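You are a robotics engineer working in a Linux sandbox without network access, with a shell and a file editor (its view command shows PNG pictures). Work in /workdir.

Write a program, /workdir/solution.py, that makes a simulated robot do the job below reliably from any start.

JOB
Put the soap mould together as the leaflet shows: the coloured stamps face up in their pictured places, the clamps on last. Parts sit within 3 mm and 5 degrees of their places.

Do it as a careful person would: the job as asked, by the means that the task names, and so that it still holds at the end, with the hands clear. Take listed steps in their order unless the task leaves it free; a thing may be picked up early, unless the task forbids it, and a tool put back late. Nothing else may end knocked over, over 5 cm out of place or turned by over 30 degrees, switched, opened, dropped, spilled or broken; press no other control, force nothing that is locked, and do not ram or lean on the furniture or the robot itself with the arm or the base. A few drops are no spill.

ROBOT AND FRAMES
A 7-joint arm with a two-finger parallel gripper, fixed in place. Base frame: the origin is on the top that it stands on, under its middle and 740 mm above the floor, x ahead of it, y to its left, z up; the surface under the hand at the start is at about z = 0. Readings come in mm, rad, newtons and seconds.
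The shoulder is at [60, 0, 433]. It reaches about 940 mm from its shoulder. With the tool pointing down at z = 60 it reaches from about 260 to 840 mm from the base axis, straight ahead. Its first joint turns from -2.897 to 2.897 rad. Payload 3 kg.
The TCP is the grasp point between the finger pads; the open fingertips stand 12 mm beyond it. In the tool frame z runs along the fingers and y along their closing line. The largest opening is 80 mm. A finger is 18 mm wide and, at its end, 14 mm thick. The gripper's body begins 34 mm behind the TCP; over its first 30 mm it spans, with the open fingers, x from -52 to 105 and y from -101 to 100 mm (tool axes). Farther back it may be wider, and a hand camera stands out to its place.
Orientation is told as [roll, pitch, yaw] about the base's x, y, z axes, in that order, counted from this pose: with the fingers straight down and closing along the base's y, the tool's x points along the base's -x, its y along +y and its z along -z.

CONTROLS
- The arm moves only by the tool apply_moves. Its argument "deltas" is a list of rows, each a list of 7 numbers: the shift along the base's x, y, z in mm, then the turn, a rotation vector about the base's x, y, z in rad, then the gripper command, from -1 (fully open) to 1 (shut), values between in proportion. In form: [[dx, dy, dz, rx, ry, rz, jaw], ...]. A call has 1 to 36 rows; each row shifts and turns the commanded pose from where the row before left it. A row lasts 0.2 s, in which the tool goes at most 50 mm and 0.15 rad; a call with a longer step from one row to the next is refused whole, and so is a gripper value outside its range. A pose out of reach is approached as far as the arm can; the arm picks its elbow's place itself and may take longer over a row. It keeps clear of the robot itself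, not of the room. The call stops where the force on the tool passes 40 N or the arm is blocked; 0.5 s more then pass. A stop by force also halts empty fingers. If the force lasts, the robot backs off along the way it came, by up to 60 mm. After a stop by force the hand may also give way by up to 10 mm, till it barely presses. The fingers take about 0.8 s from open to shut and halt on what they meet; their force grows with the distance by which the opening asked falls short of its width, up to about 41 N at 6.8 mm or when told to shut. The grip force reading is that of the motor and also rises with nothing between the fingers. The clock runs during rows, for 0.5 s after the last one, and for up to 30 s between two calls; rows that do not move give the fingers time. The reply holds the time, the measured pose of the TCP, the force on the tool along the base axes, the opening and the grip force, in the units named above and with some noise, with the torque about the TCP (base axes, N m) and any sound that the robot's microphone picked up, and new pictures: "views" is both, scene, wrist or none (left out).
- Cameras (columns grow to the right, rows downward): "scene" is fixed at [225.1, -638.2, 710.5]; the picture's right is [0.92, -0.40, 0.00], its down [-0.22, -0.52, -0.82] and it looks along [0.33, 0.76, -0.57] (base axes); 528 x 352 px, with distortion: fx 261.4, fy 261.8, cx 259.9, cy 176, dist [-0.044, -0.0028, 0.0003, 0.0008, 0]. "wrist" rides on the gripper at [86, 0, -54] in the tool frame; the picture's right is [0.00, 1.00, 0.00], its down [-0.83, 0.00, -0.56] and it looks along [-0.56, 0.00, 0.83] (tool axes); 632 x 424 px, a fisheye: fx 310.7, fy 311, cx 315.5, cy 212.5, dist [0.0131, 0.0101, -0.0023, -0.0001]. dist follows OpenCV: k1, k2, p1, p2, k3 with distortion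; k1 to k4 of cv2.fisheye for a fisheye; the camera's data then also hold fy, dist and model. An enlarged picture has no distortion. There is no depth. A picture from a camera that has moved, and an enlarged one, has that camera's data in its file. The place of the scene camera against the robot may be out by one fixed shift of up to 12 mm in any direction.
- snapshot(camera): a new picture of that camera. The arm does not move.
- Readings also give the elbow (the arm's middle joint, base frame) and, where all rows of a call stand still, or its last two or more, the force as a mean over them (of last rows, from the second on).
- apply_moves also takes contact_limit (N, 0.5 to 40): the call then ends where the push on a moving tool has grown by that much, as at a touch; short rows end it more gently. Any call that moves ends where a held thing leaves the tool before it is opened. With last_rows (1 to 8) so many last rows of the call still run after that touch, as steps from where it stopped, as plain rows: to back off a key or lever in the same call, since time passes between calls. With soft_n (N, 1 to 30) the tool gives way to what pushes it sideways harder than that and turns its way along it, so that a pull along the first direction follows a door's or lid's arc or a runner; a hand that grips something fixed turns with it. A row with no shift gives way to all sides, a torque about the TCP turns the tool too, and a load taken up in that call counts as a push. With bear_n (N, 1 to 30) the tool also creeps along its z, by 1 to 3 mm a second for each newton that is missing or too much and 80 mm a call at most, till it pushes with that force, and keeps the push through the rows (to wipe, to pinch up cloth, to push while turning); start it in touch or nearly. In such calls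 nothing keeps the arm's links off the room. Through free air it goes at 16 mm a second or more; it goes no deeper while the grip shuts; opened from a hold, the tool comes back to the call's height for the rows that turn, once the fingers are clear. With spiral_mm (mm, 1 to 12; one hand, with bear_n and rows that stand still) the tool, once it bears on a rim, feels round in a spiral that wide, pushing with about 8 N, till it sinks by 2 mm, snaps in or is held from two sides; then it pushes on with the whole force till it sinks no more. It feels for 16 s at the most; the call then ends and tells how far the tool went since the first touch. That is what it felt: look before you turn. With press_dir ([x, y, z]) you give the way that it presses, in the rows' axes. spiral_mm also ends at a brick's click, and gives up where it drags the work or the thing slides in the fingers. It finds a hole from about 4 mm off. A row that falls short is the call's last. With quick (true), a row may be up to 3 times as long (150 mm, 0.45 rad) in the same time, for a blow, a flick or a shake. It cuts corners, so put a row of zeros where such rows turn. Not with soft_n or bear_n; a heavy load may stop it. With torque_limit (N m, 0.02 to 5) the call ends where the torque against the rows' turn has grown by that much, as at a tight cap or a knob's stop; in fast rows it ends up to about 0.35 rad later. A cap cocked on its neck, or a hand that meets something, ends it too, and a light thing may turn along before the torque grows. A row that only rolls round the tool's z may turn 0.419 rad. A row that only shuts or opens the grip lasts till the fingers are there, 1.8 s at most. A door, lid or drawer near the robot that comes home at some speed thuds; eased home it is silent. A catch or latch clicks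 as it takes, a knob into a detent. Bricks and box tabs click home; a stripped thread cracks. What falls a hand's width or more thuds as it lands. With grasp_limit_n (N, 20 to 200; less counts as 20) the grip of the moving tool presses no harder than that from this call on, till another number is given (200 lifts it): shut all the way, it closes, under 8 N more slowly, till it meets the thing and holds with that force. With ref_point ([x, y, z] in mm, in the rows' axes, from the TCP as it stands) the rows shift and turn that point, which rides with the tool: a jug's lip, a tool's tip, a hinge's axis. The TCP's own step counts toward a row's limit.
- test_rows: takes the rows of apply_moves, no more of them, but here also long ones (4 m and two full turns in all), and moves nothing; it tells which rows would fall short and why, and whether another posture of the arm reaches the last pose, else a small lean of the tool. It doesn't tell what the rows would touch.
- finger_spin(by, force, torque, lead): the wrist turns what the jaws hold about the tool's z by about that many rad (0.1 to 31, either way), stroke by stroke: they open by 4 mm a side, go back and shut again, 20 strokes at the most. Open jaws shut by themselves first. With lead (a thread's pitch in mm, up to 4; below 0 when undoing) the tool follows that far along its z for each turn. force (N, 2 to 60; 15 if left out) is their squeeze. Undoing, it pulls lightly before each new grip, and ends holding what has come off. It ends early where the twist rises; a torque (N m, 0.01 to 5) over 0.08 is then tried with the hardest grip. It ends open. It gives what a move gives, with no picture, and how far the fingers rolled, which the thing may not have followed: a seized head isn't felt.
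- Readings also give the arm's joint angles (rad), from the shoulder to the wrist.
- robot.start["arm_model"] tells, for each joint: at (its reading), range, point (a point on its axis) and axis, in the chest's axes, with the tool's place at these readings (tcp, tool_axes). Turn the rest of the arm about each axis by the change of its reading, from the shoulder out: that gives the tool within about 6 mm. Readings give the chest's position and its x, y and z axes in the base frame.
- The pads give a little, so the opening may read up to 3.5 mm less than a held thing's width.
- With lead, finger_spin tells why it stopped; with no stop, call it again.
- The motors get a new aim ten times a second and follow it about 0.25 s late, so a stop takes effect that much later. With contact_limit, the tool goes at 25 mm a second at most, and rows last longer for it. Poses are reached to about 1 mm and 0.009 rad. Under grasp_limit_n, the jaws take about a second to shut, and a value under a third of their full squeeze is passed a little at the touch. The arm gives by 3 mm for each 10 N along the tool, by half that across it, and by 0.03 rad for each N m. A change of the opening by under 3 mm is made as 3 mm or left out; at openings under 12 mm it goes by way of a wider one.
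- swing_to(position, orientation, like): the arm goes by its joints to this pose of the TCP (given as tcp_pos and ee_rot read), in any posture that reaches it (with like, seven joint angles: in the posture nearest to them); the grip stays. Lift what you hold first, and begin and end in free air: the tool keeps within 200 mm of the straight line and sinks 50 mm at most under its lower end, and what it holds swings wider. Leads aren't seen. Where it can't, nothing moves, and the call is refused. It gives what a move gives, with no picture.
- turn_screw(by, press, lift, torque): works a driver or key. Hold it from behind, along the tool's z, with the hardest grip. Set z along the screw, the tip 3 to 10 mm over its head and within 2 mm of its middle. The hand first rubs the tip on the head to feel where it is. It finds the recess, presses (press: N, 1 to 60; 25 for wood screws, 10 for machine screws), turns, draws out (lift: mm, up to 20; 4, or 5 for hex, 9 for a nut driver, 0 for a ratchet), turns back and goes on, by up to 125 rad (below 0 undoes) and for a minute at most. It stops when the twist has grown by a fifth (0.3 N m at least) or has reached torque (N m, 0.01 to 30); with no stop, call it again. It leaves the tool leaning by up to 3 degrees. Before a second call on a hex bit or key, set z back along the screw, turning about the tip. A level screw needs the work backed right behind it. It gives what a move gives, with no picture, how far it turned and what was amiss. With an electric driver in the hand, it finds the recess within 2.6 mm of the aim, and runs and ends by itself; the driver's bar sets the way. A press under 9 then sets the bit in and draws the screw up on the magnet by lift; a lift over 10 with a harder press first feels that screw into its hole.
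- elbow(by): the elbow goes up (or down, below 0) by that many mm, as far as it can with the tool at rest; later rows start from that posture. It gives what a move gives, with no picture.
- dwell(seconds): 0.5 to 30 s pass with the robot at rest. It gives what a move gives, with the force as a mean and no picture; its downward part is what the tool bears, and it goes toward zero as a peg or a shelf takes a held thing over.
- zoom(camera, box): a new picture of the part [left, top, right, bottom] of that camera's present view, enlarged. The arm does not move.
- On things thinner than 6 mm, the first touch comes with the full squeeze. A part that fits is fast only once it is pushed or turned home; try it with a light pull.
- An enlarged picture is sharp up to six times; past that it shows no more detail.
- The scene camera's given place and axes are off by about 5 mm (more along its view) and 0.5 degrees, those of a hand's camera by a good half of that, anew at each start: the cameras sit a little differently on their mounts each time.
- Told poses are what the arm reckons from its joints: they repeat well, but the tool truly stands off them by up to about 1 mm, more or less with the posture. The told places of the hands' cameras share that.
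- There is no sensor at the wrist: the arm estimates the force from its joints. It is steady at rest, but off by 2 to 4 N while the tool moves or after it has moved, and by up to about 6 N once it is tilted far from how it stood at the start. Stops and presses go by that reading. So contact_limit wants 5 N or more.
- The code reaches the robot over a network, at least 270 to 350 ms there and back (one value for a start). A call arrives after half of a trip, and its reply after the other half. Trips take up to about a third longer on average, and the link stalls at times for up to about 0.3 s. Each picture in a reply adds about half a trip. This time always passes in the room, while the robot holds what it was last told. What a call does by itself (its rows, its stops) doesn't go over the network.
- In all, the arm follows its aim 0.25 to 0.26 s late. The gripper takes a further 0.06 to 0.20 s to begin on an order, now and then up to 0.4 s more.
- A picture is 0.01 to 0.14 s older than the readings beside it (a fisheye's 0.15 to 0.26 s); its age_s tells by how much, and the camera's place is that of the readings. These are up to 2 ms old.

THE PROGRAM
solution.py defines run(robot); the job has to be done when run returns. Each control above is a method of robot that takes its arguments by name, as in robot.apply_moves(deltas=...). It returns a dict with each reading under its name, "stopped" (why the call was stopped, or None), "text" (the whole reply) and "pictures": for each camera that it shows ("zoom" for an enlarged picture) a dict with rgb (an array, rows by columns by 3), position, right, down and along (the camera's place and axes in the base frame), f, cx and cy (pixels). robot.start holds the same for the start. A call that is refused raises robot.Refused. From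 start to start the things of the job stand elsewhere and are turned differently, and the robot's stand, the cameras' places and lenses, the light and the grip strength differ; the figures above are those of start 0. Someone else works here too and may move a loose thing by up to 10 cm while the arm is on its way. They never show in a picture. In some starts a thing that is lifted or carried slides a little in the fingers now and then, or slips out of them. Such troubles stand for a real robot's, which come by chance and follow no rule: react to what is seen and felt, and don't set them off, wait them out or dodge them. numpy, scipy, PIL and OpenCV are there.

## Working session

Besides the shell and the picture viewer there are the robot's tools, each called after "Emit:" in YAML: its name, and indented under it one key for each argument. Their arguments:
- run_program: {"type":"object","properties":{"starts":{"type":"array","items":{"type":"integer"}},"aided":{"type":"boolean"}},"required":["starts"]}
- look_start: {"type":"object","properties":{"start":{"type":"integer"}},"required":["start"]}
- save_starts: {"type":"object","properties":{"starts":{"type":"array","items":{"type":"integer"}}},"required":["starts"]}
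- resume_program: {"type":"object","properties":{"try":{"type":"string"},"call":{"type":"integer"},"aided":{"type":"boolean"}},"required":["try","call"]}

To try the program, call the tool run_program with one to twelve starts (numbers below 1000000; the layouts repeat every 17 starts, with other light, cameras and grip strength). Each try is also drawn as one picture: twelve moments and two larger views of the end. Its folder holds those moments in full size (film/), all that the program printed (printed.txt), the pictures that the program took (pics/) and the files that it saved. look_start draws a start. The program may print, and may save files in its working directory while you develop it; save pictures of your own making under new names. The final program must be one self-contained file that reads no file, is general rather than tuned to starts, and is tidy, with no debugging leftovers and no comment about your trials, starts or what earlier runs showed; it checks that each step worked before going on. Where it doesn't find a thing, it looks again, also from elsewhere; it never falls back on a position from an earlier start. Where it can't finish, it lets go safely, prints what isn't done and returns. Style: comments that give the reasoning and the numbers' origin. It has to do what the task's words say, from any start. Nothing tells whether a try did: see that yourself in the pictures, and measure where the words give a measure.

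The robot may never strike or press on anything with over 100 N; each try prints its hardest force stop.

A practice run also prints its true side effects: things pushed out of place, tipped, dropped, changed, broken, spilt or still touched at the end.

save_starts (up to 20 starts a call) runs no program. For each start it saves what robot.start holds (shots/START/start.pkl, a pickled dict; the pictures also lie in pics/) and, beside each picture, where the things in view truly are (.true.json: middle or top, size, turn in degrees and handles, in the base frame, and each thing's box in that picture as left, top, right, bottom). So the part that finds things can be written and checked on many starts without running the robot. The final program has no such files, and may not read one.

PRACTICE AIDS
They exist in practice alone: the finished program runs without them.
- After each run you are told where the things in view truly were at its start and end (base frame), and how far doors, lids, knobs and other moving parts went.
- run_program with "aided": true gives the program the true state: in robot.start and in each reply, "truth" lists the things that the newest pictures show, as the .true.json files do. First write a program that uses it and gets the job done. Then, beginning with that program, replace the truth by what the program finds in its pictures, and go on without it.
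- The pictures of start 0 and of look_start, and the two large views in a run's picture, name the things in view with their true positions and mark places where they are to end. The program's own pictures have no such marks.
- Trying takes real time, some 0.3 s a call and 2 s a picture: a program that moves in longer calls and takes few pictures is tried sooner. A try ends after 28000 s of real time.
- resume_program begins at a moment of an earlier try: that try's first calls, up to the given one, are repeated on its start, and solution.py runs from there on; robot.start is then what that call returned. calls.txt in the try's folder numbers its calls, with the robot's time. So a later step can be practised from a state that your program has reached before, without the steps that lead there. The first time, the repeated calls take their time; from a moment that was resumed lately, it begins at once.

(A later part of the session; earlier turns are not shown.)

```bash
cd /workdir && wc -l src/*.py && cat build.sh
```

```text
    19 src/00_head.py
   224 src/10_geometry.py
   165 src/15_parts.py
   328 src/20_vision.py
   158 src/25_search.py
   221 src/27_room.py
   136 src/30_arm.py
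   226 src/40_plan.py
   126 src/50_work.py
   366 src/60_parts.py
    12 src/90_job.py
    38 src/95_debug.py
  2019 total
#!/bin/sh
# concatenates the sources; an optional argument replaces the job module (for experiments)
cd /workdir
if [ -n "$1" ]; then cat $(ls src/*.py | grep -v 90_) "$1" > solution.py; else cat src/*.py > solution.py; fi
```

```bash
cd /workdir && cat src/00_head.py src/10_geometry.py src/15_parts.py
```

```text
"""Assembles the soap mould of the leaflet.

Everything is found with the hand camera: box models of the parts are fitted
to the edges in its pictures.  Lengths are in mm, angles in rad, and a pose is
a 4x4 matrix in the robot's base frame unless its name says otherwise.
"""
import contextlib
import functools
import itertools
import math

import cv2
import numpy as np
from scipy.optimize import least_squares
from scipy.spatial.transform import Rotation

DEG = math.pi / 180


# ---------------------------------------------------------------- geometry

def pose(position=(0, 0, 0), rotation=None):
    result = np.eye(4)
    result[:3, 3] = position
    if rotation is not None:
        result[:3, :3] = rotation
    return result


def turn(axis, angle):
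    """Rotation about the x (0), y (1) or z (2) axis."""
    i, j = (axis + 1) % 3, (axis + 2) % 3
    result = np.eye(3)
    result[i, i] = result[j, j] = math.cos(angle)
    result[j, i] = math.sin(angle)
    result[i, j] = -result[j, i]
    return result


def from_rotvec(vector):
    return cv2.Rodrigues(np.asarray(vector, float))[0]


def to_rotvec(rotation):
    return Rotation.from_matrix(rotation).as_rotvec()


def inverse(frame):
    return pose(-frame[:3, :3].T @ frame[:3, 3], frame[:3, :3].T)


def apply(frame, points):
    return np.asarray(points, float) @ frame[:3, :3].T + frame[:3, 3]


def shifted(frame, offset):
    return pose(frame[:3, 3] + offset, frame[:3, :3])


def nudged(frame, twist):
    """The frame after a shift and a turn given in its own axes."""
    return frame @ pose(twist[:3], from_rotvec(twist[3:]))


def twist_between(start, end):
    step = inverse(start) @ end
    return np.r_[step[:3, 3], to_rotvec(step[:3, :3])]


def yaw_of(frame):
    return math.atan2(frame[1, 0], frame[0, 0])


def wrap(angle):
    return (angle + math.pi) % (2 * math.pi) - math.pi


def unit(vectors):
    return vectors / (np.linalg.norm(vectors, axis=-1, keepdims=True) + 1e-12)


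class Boxes:
    """A set of oriented boxes: centres, axes (as columns) and half sizes."""

    def __init__(self, centre=(), axes=(), half=()):
        self.centre = np.asarray(centre, float).reshape(-1, 3)
        self.axes = np.asarray(axes, float).reshape(-1, 3, 3)
        self.half = np.asarray(half, float).reshape(-1, 3)

    @staticmethod
    def spanning(*ranges):
        """Upright boxes, each given as (x0, x1, y0, y1, z0, z1)."""
        ranges = np.array(ranges, float).reshape(-1, 3, 2)
        return Boxes(ranges.mean(2), [np.eye(3)] * len(ranges),
                     abs(ranges[..., 1] - ranges[..., 0]) / 2)

    def __add__(self, other):
        return Boxes(np.r_[self.centre, other.centre], np.r_[self.axes, other.axes],
                     np.r_[self.half, other.half])

    def __len__(self):
        return len(self.centre)

    def __getitem__(self, chosen):
        return Boxes(self.centre[chosen], self.axes[chosen], self.half[chosen])

    def at(self, frame):
        return Boxes(apply(frame, self.centre), frame[:3, :3] @ self.axes, self.half)

    def grown(self, margin):
        return Boxes(self.centre, self.axes, self.half + margin)

    def cast(self, eye, rays):
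        """How far each unit ray goes from the eye before it meets a box."""
        result = np.full(len(rays), np.inf)
        for centre, axes, half in zip(self.centre, self.axes, self.half):
            to_box = centre - eye
            near = np.flatnonzero(to_box @ to_box - (rays @ to_box) ** 2 < half @ half)
            if len(near):
                rate = 1 / (rays[near] @ axes + 1e-12)
                middle, spread = (to_box @ axes) * rate, half * abs(rate)
                enter, leave = (middle - spread).max(1), (middle + spread).min(1)
                result[near] = np.minimum(result[near], np.where((enter < leave) & (leave > 0), enter, np.inf))
        return result

    def hide(self, eye, points):
        """Which of the points lie more than 1 mm behind a box's face, as seen from the eye."""
        return self.cast(eye, unit(points - eye)) < np.linalg.norm(points - eye, axis=1) - 1

    def gap(self, other, far=60.0):
        """Least distance to the other boxes, by separating axes; below 0 where they overlap."""
        offset = other.centre[None] - self.centre[:, None]
        ours = np.linalg.norm(self.half, axis=1)[:, None]
        outside = abs(np.einsum('ijk,jkl->ijl', offset, other.axes)) - other.half
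        i, j = np.nonzero(np.linalg.norm(np.maximum(outside, 0), axis=2) < ours + far)
        if not len(i):
            return far
        a, b = self.axes[i].transpose(0, 2, 1), other.axes[j].transpose(0, 2, 1)
        crossed = np.cross(a[:, :, None], b[:, None]).reshape(-1, 9, 3)
        length = np.linalg.norm(crossed, axis=2, keepdims=True)
        crossed = np.where(length > 1e-3, crossed / np.maximum(length, 1e-3), a[:, :1])
        trial = np.concatenate([a, b, crossed], 1)
        apart = (abs(trial @ offset[i, j][..., None]) - abs(trial @ self.axes[i]) @ self.half[i][..., None]
                 - abs(trial @ other.axes[j]) @ other.half[j][..., None])
        return min(far, apart.max(1).min())


class Shape:
    """A block with rectangular cuts, centred on its own frame.

    It is divided into cells along all cutting planes; the edges and the
    solid boxes both follow from those cells.
    """

    def __init__(self, size, cuts=(), rounding=0.0, marks=()):
        self.size = np.array(size, float)
        self.rounding = rounding
        self.hull = Boxes([0, 0, 0], np.eye(3), self.size / 2)
        self.cuts = cuts = np.array(cuts, float).reshape(-1, 3, 2)
        planes = [np.unique(np.clip(np.r_[cuts[:, k].ravel(), -999, 999], -half, half).round(3))
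                  for k, half in enumerate(self.size / 2)]
        middles = np.stack(np.meshgrid(*[(p[1:] + p[:-1]) / 2 for p in planes], indexing='ij'), -1)
        solid = np.ones(middles.shape[:3], bool)
        for cut in cuts:
            solid &= ~((middles > cut[:, 0]) & (middles < cut[:, 1])).all(-1)
        self._find_edges(planes, solid, marks)
        self._merge_cells(planes, solid)

    def _find_edges(self, planes, solid, marks):
        """An edge runs wherever one or three of the four cells round a grid line are solid."""
        padded, edges = np.pad(solid, 1), []
        for k in range(3):
            u, v = (k + 1) % 3, (k + 2) % 3
            cells = padded.transpose(u, v, k)
            for i, j in np.ndindex(len(planes[u]), len(planes[v])):
                rounds = [tuple(cells[i:i + 2, j:j + 2, n + 1].ravel()) for n in range(len(planes[k]) - 1)]
                first = 0
                for four, run in itertools.groupby(rounds):
                    last = first + len(list(run))
                    if sum(four) in (1, 3):
                        convex = sum(four) == 1
                        odd = four.index(convex)
                        edge = np.zeros((5, 3))
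                        edge[:2, u], edge[:2, v] = planes[u][i], planes[v][j]
                        edge[:2, k] = planes[k][[first, last]]
                        edge[4] = 1 if convex else -1
                        edge[2, u], edge[3, v] = edge[4, 0] * (1 - 2 * np.array(divmod(odd, 2)))
                        edges.append(edge)
                    first = last
        # Marks are printed lines on the top face.
        edges += [[a, b, (0, 0, 1), (0, 0, 1), (0, 0, 0)] for a, b in marks]
        edges = np.array(edges, float)
        self.edge_ends, self.edge_faces, self.edge_sense = edges[:, :2], edges[:, 2:4], edges[:, 4, 0]

    def _merge_cells(self, planes, solid):
        left, ranges = solid.copy(), []
        while left.any():
            low = np.argwhere(left)[0]
            high = low + 1
            for k in range(3):
                while high[k] < solid.shape[k]:
                    wider = high + np.eye(3, dtype=int)[k]
                    if not solid[tuple(map(slice, low, wider))].all():
                        break
                    high = wider
            left[tuple(map(slice, low, high))] = False
            ranges.append([planes[k][[low[k], high[k]]] for k in range(3)])
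        self.boxes = Boxes.spanning(*ranges)

    def corners(self, margin=0.0):
        return np.array(list(itertools.product((-.5, .5), repeat=3))) * (self.size + 2 * margin)

    def openings(self):
        """Where the cuts open in the hull's long faces: each point with a solid one on either side, and the face's normal."""
        half, triples, normals = self.size / 2, [], []
        for cut, k, side in itertools.product(self.cuts.clip(-half[:, None], half[:, None]), (1, 2), (0, 1)):
            if abs(cut[k, side]) == half[k]:
                count = 1 if np.ptp(cut[3 - k]) < 8 else 2
                for part in (np.arange(count) + 1) / (count + 1):
                    triple = np.zeros((3, 3))
                    triple[:, 0] = cut[0].mean(), cut[0, 0] - 3.5, cut[0, 1] + 3.5
                    triple[:, k], triple[:, 3 - k] = cut[k, side], cut[3 - k] @ [part, 1 - part]
                    triples.append(triple)
                    normals.append(np.eye(3)[k] * (2 * side - 1))
        return np.array(triples), np.array(normals)

    def patches(self):
        """The hull's +x, +y and +z faces cut into about 90 patches: their middles, face axes and areas."""
        pitch = math.sqrt(self.size @ np.roll(self.size, 1) / 90)
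        counts = np.maximum(1, (self.size / pitch).round().astype(int))
        middles, axes, areas = [], [], []
        for k in range(3):
            lines = [((np.arange(n) + .5) / n - .5) * size for n, size in zip(counts, self.size)]
            lines[k] = [self.size[k] / 2]
            face = list(itertools.product(*lines))
            middles += face
            axes += [k] * len(face)
            areas += [self.size.prod() / self.size[k] / len(face)] * len(face)
        return np.float32(middles), np.array(axes), np.float32(areas)


# ---------------------------------------------------------------- the parts
# Sizes were measured in enlarged pictures.  A part's x runs along its length,
# and its z is up when it sits in the mould.

THROUGH = (-999, 999)
PLAY = 0.4                 # every groove is this much wider than its part, on each side
MOULD_Y = 3.5              # the mould's middle lies behind the base's, away from the label
COLUMN, ROW = 56.0, 38.0   # pockets stand at x = 0 and +-COLUMN, y = +-ROW
SIDE_Y, END_X, CLAMP_X = 80.0, 88.0, 109.0
POCKET_DEPTH, GROOVE_DEPTH = 3.0, 8.0
SIDE_NOTCH, CLAMP_NOTCH = 10.0, 12.0


def slot(middle, width):
    return middle - width / 2 - PLAY, middle + width / 2 + PLAY


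def rectangle(x0, x1, y0, y1, z):
    corners = [(x0, y0, z), (x1, y0, z), (x1, y1, z), (x0, y1, z)]
    return list(zip(corners, corners[1:] + corners[:1]))


def rest_shape(kind, length):
    return Shape((100, length, 20), [THROUGH + slot(y, w) + (SLOT_FLOOR - 10, 99) for y, w in SLOTS[kind]], 0.8)


# The rests' slots run along x: (y, thickness of the part that fits).
SLOTS = {'long rest': ((-96, 12), (-48, 12), (0, 4), (48, 12), (96, 12)),
         'short rest': ((-63, 4), (-21, 4), (21, 12), (63, 12))}
SLOT_FLOOR = 6.0
REST_OF = {'side': 'long rest', 'clamp': 'long rest', 'long divider': 'long rest', 'end': 'short rest', 'short divider': 'short rest'}
LABEL = (-50, 50, -104.5, -91.5)
SHAPES = {
    'base': Shape((280, 217, 24),
                  [slot(x, 36.4) + slot(MOULD_Y + y, 56.4) + (12 - POCKET_DEPTH, 99)
                   for x in (-COLUMN, 0, COLUMN) for y in (-ROW, ROW)]
                  + [slot(0, 254) + slot(MOULD_Y + y, 12) + (12 - GROOVE_DEPTH, 99) for y in (-SIDE_Y, SIDE_Y)],
                  0.0, rectangle(*LABEL, 12)),
    'stamp': Shape((56, 36, 11), (), 0.5),      # +x points to the top of its motif
    # The grooves of sides and ends are in the +y face, which looks into the mould.
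    'side': Shape((254, 12, 54),
                  [slot(s * END_X, 12) + (1 - PLAY, 99) + THROUGH for s in (-1, 1)]
                  + [slot(s * COLUMN / 2, 4) + (2 - PLAY, 99) + THROUGH for s in (-1, 1)]
                  + [slot(s * CLAMP_X, 12) + THROUGH + (27 - SIDE_NOTCH, 99) for s in (-1, 1)], 0.8),
    'end': Shape((158, 12, 46), [slot(0, 4) + (2 - PLAY, 99) + THROUGH], 0.8),
    'long divider': Shape((172, 4, 46), [slot(s * COLUMN / 2, 4) + THROUGH + (-PLAY, 99) for s in (-1, 1)], 0.8),
    'short divider': Shape((156, 4, 46), [slot(0, 4) + THROUGH + (-99, PLAY)], 0.8),
    'clamp': Shape((208, 12, 28), [slot(s * SIDE_Y, 12) + THROUGH + (-99, CLAMP_NOTCH - 14) for s in (-1, 1)], 0.8),
    'long rest': rest_shape('long rest', 228),
    'short rest': rest_shape('short rest', 162),
    'leaflet': Shape((420, 1, 303)),
}
# The leaflet's sheet against the middle of its foot line: it leans back by 31 degrees.
LEAFLET_LEAN = pose((0, 78, 131), turn(0, -31 * DEG))
# Its prop comes down 193 mm behind that line; the room between the two is drawn filled.
SHAPES['leaflet'].boxes += Boxes.spanning((-215, 215, 50, 200, 0, 75), (-215, 215, 120, 200, 0, 190)).at(inverse(LEAFLET_LEAN))
MATERIAL_OF = {'base': 'wood', 'side': 'wood', 'end': 'wood', 'clamp': 'dark', 'long divider': 'white',
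               'short divider': 'white', 'long rest': 'rest', 'short rest': 'rest', 'leaflet': 'white'}


class Thing:
    """Something in the room whose pose is known or supposed.  It may ride on the base or the arm."""

    def __init__(self, kind, frame, colour=None, free=False):
        self.kind, self.colour = kind, colour
        self.free = free                         # whether it is not known to stand on the table or in a slot
        self.carrier, self.local = None, frame
        self.shape = SHAPES[kind]
        self.material = colour or MATERIAL_OF[kind]
        self.score = 1.0                         # how well the pictures bear it out

    @property
    def pose(self):
        return self.local if self.carrier is None else self.carrier.pose @ self.local

    @pose.setter
    def pose(self, frame):
        self.local = frame if self.carrier is None else inverse(self.carrier.pose) @ frame

    def ride(self, carrier):
        frame, self.carrier = self.pose, carrier
        self.pose = frame

    @property
    def name(self):
        return f'{self.colour} {self.kind}' if self.colour else self.kind

    @property
    def boxes(self):
        return self.shape.boxes.at(self.pose)

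    @property
    def hull(self):
        return self.shape.hull.at(self.pose)


def boxes_of(things):
    return sum((thing.boxes for thing in things), Boxes())


# For each kind: its way from the first touch to its seat, and how far above the seat it is
# guided well enough to be let go, should the fingers meet a neighbour first.
TRAVEL_IN_SEAT = {'stamp': (POCKET_DEPTH, 0), 'side': (GROOVE_DEPTH, 0), 'end': (46, 0), 'long divider': (46, 0),
                  'short divider': (46, 0), 'clamp': (SIDE_NOTCH + CLAMP_NOTCH, 5)}
WAYS_UP = (turn(1, -math.pi / 2), turn(0, math.pi / 2), np.eye(3))      # these bring a part's x, y or z upward
# Three motifs have a top: it is raised at these points (x, +-y) and flat at those opposite.
# The rose, the daisy and the waves look the same either way round.
MOTIF_MARKS = {'yellow': ((-7, 9), (-9, 8), (-11, 7.5)),        # the pear's belly
               'green': ((19, 2), (20, 2), (21, 1.8)),          # the sprig's top leaf
               'purple': ((12, 4), (15.5, 4), (19, 4))}         # the lavender's upper blossoms


class Place:
    """A seat in the mould, in the base's frame."""

    def __init__(self, kind, x, y, bottom, yaws, colour=None):
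        self.kind, self.colour = kind, colour
        self.depth, self.guided = TRAVEL_IN_SEAT[kind]
        position = (x, MOULD_Y + y, 12 + bottom + SHAPES[kind].size[2] / 2)
        self.poses = [pose(position, turn(2, yaw * DEG)) for yaw in yaws]
        if kind == 'end':                        # its groove runs right through, so either edge may be up
            self.poses.append(self.poses[0] @ pose(rotation=turn(1, math.pi)))
        self.name = f'{colour} {kind}' if colour else kind
        self.part = None
        self.eased = False                       # whether a part was set down for it, to get a better grip
        self.tried = None                        # the seat that a part was last brought to


def leaflet_steps():
    """The seats in the leaflet's order, step by step.  Seen from the label, +x is right and +y is back."""
    stamps = [[Place('stamp', x, y, -POCKET_DEPTH, [90] if colour in MOTIF_MARKS else [90, -90], colour)
               for x, colour in zip((-COLUMN, 0, COLUMN), colours)]
              for y, colours in ((ROW, ('pink', 'orange', 'yellow')), (-ROW, ('green', 'purple', 'blue')))]
    return stamps + [
        [Place('side', 0, s * SIDE_Y, -GROOVE_DEPTH, [90 + s * 90]) for s in (1, -1)],
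        [Place('end', s * END_X, 0, 0, [s * 90]) for s in (-1, 1)],
        [Place('long divider', 0, 0, 0, [0, 180])],
        [Place('short divider', s * COLUMN / 2, 0, 0, [90, -90]) for s in (-1, 1)],
        [Place('clamp', s * CLAMP_X, 0, 46 - SIDE_NOTCH - CLAMP_NOTCH, [90, -90]) for s in (-1, 1)]]


# ---------------------------------------------------------------- the hand
# Outline in the tool frame (z along the fingers), from the data sheet and
# from enlarged scene pictures of the hand.

CAMERA_BOX = Boxes([93, 0, -66], turn(1, -34.2 * DEG), [14.5, 15, 14.5])
HAND_BODY = (Boxes.spanning((-21, 21, -101, 101, -48, -34), (-32, 32, -104, 104, -128, -48),
                            (-55, -29, -19, 19, -86, -46), (-46, 46, -94, 46, -200, -113))
             + Boxes([56, 0, -83], turn(1, -23 * DEG), [28, 8, 7]))


def finger_boxes(opening):
    """Pads (18 x 15 mm) and the outward cranks above them."""
    y = opening / 2
    return Boxes.spanning(*[(-x, x, s * (y + y0), s * (y + y1), z0, z1) for s in (-1, 1)
                            for x, y0, y1, z0, z1 in ((9, 0, 15, -7, 12), (9.5, 6, 21, -16, -7),
                                                      (10.5, 10, 27, -34, -16))])


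STAND = Boxes.spanning((-200, 146, -130, 215, 64, 100),          # the plate that carries the robot
                       (-195, -135, 142, 202, 100, 1000))        # its pole
# The robot's foot: four crossed boxes make an octagon round the first joint, as wide as the arm keeps off it.
FOOT = Boxes([[60, 0, 270]] * 4, [turn(2, k * 45 * DEG) for k in range(4)], [[90, 37, 170]] * 4)
```

```bash
cd /workdir && cat src/30_arm.py src/40_plan.py
```

```text
# ---------------------------------------------------------------- the arm

TOOL_DOWN = np.diag([-1.0, 1.0, -1.0])     # the tool's axes at roll = pitch = yaw = 0
FULL_OPENING = 80.0
SHOULDER = np.array([60.0, 0.0, 433.0])
JOINT_MARGIN = 0.04                        # rad kept from every joint's stop
ROLL_MARGIN = 0.15                         # the robot does not work round the last joint's stop as this model does


def tool_pose(position, yaw, pitch=0.0, roll=0.0):
    """At pitch 0 the camera looks along the yaw and 56 degrees down; more pitch steepens its view."""
    return pose(position, turn(2, yaw) @ turn(1, pitch) @ turn(0, roll) @ TOOL_DOWN)


def between(start, end, step=40.0, turn_step=.14):
    """Evenly spaced poses on the straight way, the start left out."""
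    shift = end[:3, 3] - start[:3, 3]
    spin = to_rotvec(end[:3, :3] @ start[:3, :3].T)
    count = max(1, math.ceil(np.linalg.norm(shift) / step), math.ceil(np.linalg.norm(spin) / turn_step))
    return [pose(start[:3, 3] + shift * part, from_rotvec(spin * part) @ start[:3, :3])
            for part in np.arange(1, count + 1) / count]


def polar(position):
    """Distance and bearing from the first joint's axis."""
    x, y = position[0] - SHOULDER[0], position[1] - SHOULDER[1]
    return math.hypot(x, y), math.atan2(y, x)


def from_polar(radius, bearing, height):
    return np.array([SHOULDER[0] + radius * math.cos(bearing), SHOULDER[1] + radius * math.sin(bearing), height])


class Kinematics:
    """The arm's model, to choose postures and to tell what is within reach."""

    def __init__(self, start):
        model = start['arm_model']
        chest = pose(start['chest position'], np.array(start['chest axes']).T)
        self.at, self.range = np.array(model['at']), np.array(model['range'])
        self.points = apply(chest, model['point'])
        self.axes = unit(np.array(model['axis']) @ chest[:3, :3].T)
        left, _, right = np.linalg.svd(np.array(model['tool_axes']).T)
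        self.tool = chest @ pose(model['tcp'], left @ right)

    def forward(self, joints):
        """The tool's pose, and a point on each joint's axis with that axis."""
        frame, points, axes = np.eye(4), [], []
        for point, axis, angle in zip(self.points, self.axes, joints - self.at):
            points.append(frame[:3, :3] @ point + frame[:3, 3])
            axes.append(frame[:3, :3] @ axis)
            rotation = from_rotvec(axis * angle)
            frame = frame @ pose(point - rotation @ point, rotation)
        return frame @ self.tool, np.array(points), np.array(axes)

    def solve(self, tool, guess=None):
        """Joint angles for the pose with the elbow up, or None if it is out of reach."""
        if guess is None:
            bearing = polar(apply(tool, [0, 0, -200]))[1]
            heading = tool[:3, 1]
            twist = wrap(math.atan2(-heading[0], heading[1]) - bearing - 45 * DEG) + 45 * DEG
            guess = [bearing, .4, 0, 2.0, 0, .8, -twist]
        joints = np.array(guess, float)
        low, high = self.range.T + [[JOINT_MARGIN], [-JOINT_MARGIN]]
        for _ in range(40):
            now, points, axes = self.forward(joints)
            # 200 mm is the tool's length: it makes turns comparable with shifts.
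            miss = np.r_[tool[:3, 3] - now[:3, 3], 200 * to_rotvec(tool[:3, :3] @ now[:3, :3].T)]
            if np.linalg.norm(miss) < .5:
                return joints if low[6] + ROLL_MARGIN < joints[6] < high[6] - ROLL_MARGIN else None
            slope = np.c_[np.cross(axes, now[:3, 3] - points), 200 * axes].T
            # The third and fifth joints take the arm out of its upright plane: they are used sparingly.
            ease = np.array([1, 1, .1, 1, .3, 1, 1])
            for _ in range(2):
                step = ease * (slope.T @ np.linalg.solve((slope * ease) @ slope.T + 30 * np.eye(6), miss))
                ease[((joints <= low) & (step < 0)) | ((joints >= high) & (step > 0))] = 0
            moved = np.clip(joints + step * min(1, .5 / abs(step).max()), low, high)
            if abs(moved - joints).max() < 2e-4:
                break
            joints = moved
        return None


class Arm:
    """Moves the tool through absolute poses and keeps the latest readings."""

    def __init__(self, robot):
        self.robot = robot
        self.model = Kinematics(robot.start)
        self.opening = FULL_OPENING          # as asked; the reading is self.width
        self._note(robot.start)
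        self.aim = self.pose

    def _note(self, reply):
        self.reply = reply
        NOTE(reply)
        self.pose = pose(reply['tcp_pos'], Rotation.from_euler('xyz', reply['ee_rot']).as_matrix() @ TOOL_DOWN)
        self.width = reply['width']
        self.force = np.array(reply.get('mean force', reply['ft_force']))
        self.joints = np.array(reply['joint angles'])

    def _rows(self, poses, start):
        jaw = 1 - 2 * self.opening / FULL_OPENING
        return [[*map(float, b[:3, 3] - a[:3, 3]), *map(float, to_rotvec(b[:3, :3] @ a[:3, :3].T)), float(jaw)]
                for a, b in zip([start] + poses, poses)]

    def follow(self, poses, **options):
        """Goes through the poses, one a row.  Returns why it was stopped, or None."""
        for first in range(0, len(poses), 36):
            chunk = poses[first:first + 36]
            self._note(self.robot.apply_moves(deltas=self._rows(chunk, self.aim), **options))
            self.aim = chunk[-1]
            miss = twist_between(self.aim, self.pose)
            short = np.linalg.norm(miss[:3]) > 6 or np.linalg.norm(miss[3:]) > 3 * DEG
            why = self.reply['stopped'] or (short and 'the arm fell short')
            if why:
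                self.aim = self.pose
                return why
        return None

    def move(self, *targets, step=25.0, **options):
        """Straight from each pose to the next, `step` mm a row."""
        return self.follow([row for a, b in zip((self.aim,) + targets, targets) for row in between(a, b, step)], **options)

    def swing(self, target, joints):
        angles = Rotation.from_matrix(target[:3, :3] @ TOOL_DOWN).as_euler('xyz')
        self._note(self.robot.swing_to(position=target[:3, 3].tolist(), orientation=angles.tolist(),
                                       like=joints.tolist()))
        self.aim = self.pose if self.reply['stopped'] else target
        return self.reply['stopped']

    def set_opening(self, opening, **options):
        self.opening = float(np.clip(opening, 0, FULL_OPENING))
        return self.follow([self.aim] * 3, **options)




# ---------------------------------------------------------------- planning grips and ways

TRAVEL_Z = 175.0               # a held part then passes well over the mould and the rests, which are under 80 mm high
FREE_AIR = 25.0                # mm all round the hand where a swing begins or ends
ROOM_TO_TAKE, ROOM_TO_LEAVE = 9.0, 2.5      # mm between each open finger and the part; seated stamps stand 20 mm apart


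def hand_boxes(opening):
    return finger_boxes(opening) + HAND_BODY + CAMERA_BOX


def lowest(boxes):
    return (boxes.centre[:, 2] - (abs(boxes.axes[:, 2]) * boxes.half).sum(1)).min()


def highest(boxes):
    return (boxes.centre[:, 2] + (abs(boxes.axes[:, 2]) * boxes.half).sum(1)).max()


class Grip:
    """The tool's pose in a part's frame, the width between the pads, how deep they reach, and how awkward it is."""

    def __init__(self, tool, width, bite, cost=0.0):
        self.tool, self.width, self.bite, self.cost = tool, width, bite, cost


@functools.lru_cache(None)
def grips_for(kind):
    """All grips, with their tool poses and costs.  The fingers come over any face, leaning about their closing line."""
    size, grips, axes = SHAPES[kind].size, [], np.eye(3)
    for close, over in itertools.permutations(range(3), 2):
        if size[close] > FULL_OPENING - 2 * ROOM_TO_TAKE:
            continue
        along = 3 - close - over
        most = max(size[along] / 2 - 8, 0)
        offsets = [s * d for d in (0, 10, 20, 35, 55, 75, 100) if d <= most for s in ((1, -1) if d else (1,))]
        bites = [d for d in (3.2, 5, 6, 10, 14, 20) if d < size[over] and (d > 4 or size[over] < 5)]
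        for face, side, lean, offset, bite in itertools.product(
                (1, -1), (1, -1), np.arange(-40, 41, 10) * DEG, offsets, bites):
            z, y = -face * axes[over], side * axes[close]
            x = np.cross(y, z)
            reach = 12 * math.cos(lean) + 9 * abs(math.sin(lean))        # from the TCP to the pad's deepest corner
            tool = pose(offset * axes[along] - (size[over] / 2 - bite + reach) * z - 6 * math.sin(lean) * x,
                        np.c_[x, y, z] @ turn(1, lean))
            # Its weight twists a part out of a grip that is off its middle, shallow or on a pad's corner.
            cost = (abs(offset) / (8 + .2 * most)) ** 1.3 + 12 / bite + (lean / (25 * DEG)) ** 2 + size[close] / 30
            # Only the near end shows how far along itself a plain plank sits in the fingers.
            if kind not in ('stamp', 'side') and abs(apply(tool, CAMERA_BOX.centre[0])[0]) < size[0] / 2 + 17:
                cost += 3
            grips.append(Grip(tool, size[close], bite, cost))
    return grips, np.array([grip.tool for grip in grips]), np.array([grip.cost for grip in grips])


class Way:
    """Tool poses from a working pose out into free air, and the arm's posture at the last."""

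    def __init__(self, poses, joints):
        self.poses, self.joints = poses, joints


class Target:
    """Where a part is to go: into a place of the mould, or (without one) on to the table."""

    def __init__(self, frame, place=None):
        self.pose, self.place = frame, place
        self.depth, self.guided = (place.depth, place.guided) if place else (0, 0)


class Plan:
    def __init__(self, part, grip, target, fetch, cost):
        self.part, self.grip, self.target, self.fetch, self.cost = part, grip, target, fetch, cost


class Planner:
    def __init__(self, model, room, mount):
        self.model, self.room, self.mount = model, room, mount      # mount: the camera in the tool's frame

    def obstacles(self, *left_out):
        return boxes_of(self.room.without(*left_out)) + STAND + FOOT + self.room.walls

    @staticmethod
    def fits(hand, tool, obstacles, margin):
        placed = hand.at(tool)
        return lowest(placed) > .6 and placed.gap(obstacles, margin + 1) > margin

    def way_out(self, tool, hand, load, rise, obstacles, margin):
        """Rises by at least `rise`, then goes on into free air at the travel height: upright if it can, else aslant."""
        joints = self.model.solve(tool)
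        if joints is None:
            return None
        body, bearing = hand + load, polar(tool[:3, 3])[1]
        hang = tool[2, 3] - lowest(body.at(tool))
        climb = np.array([0, 0, max(TRAVEL_Z, hang + 125, tool[2, 3] + rise + 20) - tool[2, 3]])
        asides = [turn(2, bearing + angle * DEG) @ [length, 0, 0] for length in (70, 140) for angle in (0, 180, -50, 50, -100, 100)]
        for first, aside, level in ([(rise + 20, aside, 0) for aside in [np.zeros(3)] + asides[:2]]
                                    + [(rise, aside, level) for level in (0, .6) for aside in asides]):
            up = np.array([0, 0, min(first, climb[2] - 10)])
            poses = [tool] + [shifted(tool, offset) for offset in [up] + [up + level * aside] * (level > 0) + [climb + aside]]
            if body.at(poses[-1]).gap(obstacles, FREE_AIR + 1) < FREE_AIR:
                continue
            steps = [p for a, b in zip(poses, poses[1:]) for p in between(a, b, 20)]
            if not all(self.fits(hand, p, obstacles, margin) for p in steps):
                continue
            if not all(load.at(p).gap(obstacles, 1) > .5 for p in steps if p[2, 3] - tool[2, 3] >= rise):
                continue
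            posture = joints
            for step in steps[1::2] + poses[-1:]:
                posture = None if posture is None else self.model.solve(step, posture)
            # The robot swings only to and from postures with the elbow well up.
            plain = None if posture is None else self.model.solve(poses[-1])
            if plain is not None and abs(plain[2]) < .4:
                return Way(poses, plain)
        return None

    def bring(self, part, grip, target, obstacles, slack=0.0):
        """The way out from the target, along which the part is brought; it may be let go higher by the slack."""
        hand, high = hand_boxes(grip.width + 2 * ROOM_TO_LEAVE), target.guided + slack
        tool, margin = shifted(target.pose @ grip.tool, [0, 0, high]), .5 if target.place else 10
        if not self.fits(hand, tool, obstacles, margin):
            return None
        return self.way_out(tool, hand, part.shape.boxes.at(inverse(grip.tool)),
                            max(target.depth + 8 - high, grip.bite + 5), obstacles, margin)

    def plan(self, part, targets, refused=(), effort=40):
        """The handiest grip that takes the part from where it is to one of the targets, or None."""
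        grips, tools, costs = grips_for(part.kind)
        obstacles, rise, ranked = self.obstacles(part), self.rise_for(part), []
        for n, target in enumerate(targets):
            ends = [frame @ tools for frame in (part.pose, target.pose)]
            # The tool points down more than sideways, and its fingers close about level.
            good = np.all([(end[:, 2, 2] < -.3) & (abs(end[:, 2, 1]) < .5) for end in ends], 0)
            total = costs + sum(self._strain(end) for end in ends)
            for grip in refused:        # grips like one that has failed come last
                total += 4 * (abs(tools - grip.tool) < [.2, .2, .2, 12]).all((1, 2))
            ranked += [(total[k], k, n) for k in np.flatnonzero(good)]
        ranked.sort()
        hopeless = set()
        for loss, margin in ((0, 5), (2, 2.5), (4, 1)):
            fetches, tried = {}, 0
            for cost, k, n in ranked:
                grip, target = grips[k], targets[n]
                if (k, n) in hopeless or fetches.get(k, True) is None:
                    continue
                hand, tool = hand_boxes(grip.width + 2 * ROOM_TO_TAKE), part.pose @ grip.tool
                if (not self.fits(hand, tool, obstacles, margin) or self.model.solve(tool) is None
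                        or part.shape.hull.at(inverse(grip.tool)).gap(HAND_BODY + CAMERA_BOX, 6) < 5):
                    fetches[k] = None
                elif not self.bring(part, grip, target, obstacles):
                    hopeless.add((k, n))
                else:
                    fetches[k] = self.way_out(tool, hand, part.shape.boxes.at(inverse(grip.tool)),
                                              max(rise, grip.bite + 5), obstacles, margin)
                    if fetches[k]:
                        return Plan(part, grip, target, fetches[k], cost + loss)
                    tried += 1
                    if tried > effort:
                        break
        return None

    def free_spots(self, part, rotations):
        """Targets on the emptiest handy patch of the table, for the part turned in these ways."""
        obstacles = self.obstacles(part)
        need = max(part.shape.size[0] / 2 + 30, 125)

        def worth(spot):
            gap = min(Boxes([*spot[:2], 40], np.eye(3), [1, 1, 60]).gap(obstacles, need), inside(self.room.outline, spot))
            return gap - abs(polar(spot)[0] - 480) / 20 - np.linalg.norm(spot[:2] - part.pose[:2, 3]) / 100

        spot = max((from_polar(radius, bearing * DEG, 0) for radius in range(330, 700, 45) for bearing in range(-110, 111, 5)),
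                   key=worth)
        return [Target(pose(spot + [0, 0, abs(rotation[2]) @ part.shape.size / 2],
                            turn(2, polar(spot)[1] + quarter * math.pi / 2) @ rotation))
                for rotation in rotations for quarter in range(4)]

    def vantage(self, points, height, twists):
        """A reachable tool pose and posture from which the camera sees the points from about this height."""
        middle = points.mean(0)
        radius, bearing = polar(middle)
        obstacles, screens = self.obstacles(), boxes_of(self.room.all('leaflet')) + STAND + FOOT
        trials = []
        for (rank, twist), pitch, out, back, up in itertools.product(
                enumerate(twists), (25, 12, 38, 0, -15), (0, 60, -60, 120, -120, 200, -200), (0, 50, 100), (0, 60, 140)):
            tool = tool_pose((0, 0, 0), bearing + twist * DEG, pitch * DEG)
            eye = (from_polar(radius + out, bearing, middle[2] + height + up)
                   - turn(2, bearing + twist * DEG) @ [back, 0, 0])
            tool[:3, 3] = eye - tool[:3, :3] @ self.mount[:3, 3]
            x, y, z = apply(inverse(tool @ self.mount), points).T
            # The picture reaches 39 degrees up; from 15 degrees down the fingers are in it.
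            seen = (abs(np.arctan2(x, z)) < 50 * DEG) & (abs(np.arctan2(y, z) + 10 * DEG) < 26 * DEG)
            cost = np.linalg.norm(eye - middle) / 40 + 12 * (1 - seen.mean()) + .5 * rank + abs(pitch - 20) / 60
            trials.append((cost + self._strain(tool[None])[0] / 2, tool, eye))
        best = None
        for cost, tool, eye in sorted(trials, key=lambda trial: trial[0])[:400]:
            if best and cost > best[0]:
                break
            cost += 12 * screens.hide(eye, points).mean()
            body = hand_boxes(FULL_OPENING).at(tool)
            if (not best or cost < best[0]) and lowest(body) > 125 and body.gap(obstacles, 31) > 30:
                joints = self.model.solve(tool)
                if joints is not None and abs(joints[2]) < .5:
                    best = cost, tool, joints
        return best and best[1:]

    def swing_is_clear(self, start, end, body, obstacles):
        """Follows the straight way between two postures."""
        for part in np.linspace(0, 1, 3 + int(abs(end - start).max() / .08))[1:-1]:
            placed = body.at(self.model.forward(start + part * (end - start))[0])
            if lowest(placed) < 95 or placed.gap(obstacles, 13) < 12:
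                return False
        return True

    @staticmethod
    def _strain(tools):
        """What it costs the arm to hold the tool so: it likes its wrist 300 to 730 mm out, and the last joint off its stops."""
        wrist = tools[:, :2, 3] - 250 * tools[:, :2, 2] - SHOULDER[:2]
        radius = np.linalg.norm(wrist, axis=1)
        twist = wrap(np.arctan2(-tools[:, 0, 1], tools[:, 1, 1]) - np.arctan2(wrist[:, 1], wrist[:, 0]) - 45 * DEG)
        return (np.maximum(0, 300 - radius) / 25 + np.maximum(0, radius - 730) / 15
                + np.maximum(0, abs(twist) - 145 * DEG) / (10 * DEG) + 3 * (1 + tools[:, 2, 2]))

    def rise_for(self, part):
        """How far the part must go straight up to be clear of what it stands in or beside."""
        near = [thing for thing in self.room.without(part) if thing.kind != 'leaflet' and part.hull.gap(thing.hull, 9) < 4]
        return max([0] + [highest(thing.hull) - lowest(part.hull) for thing in near]) + 6
```

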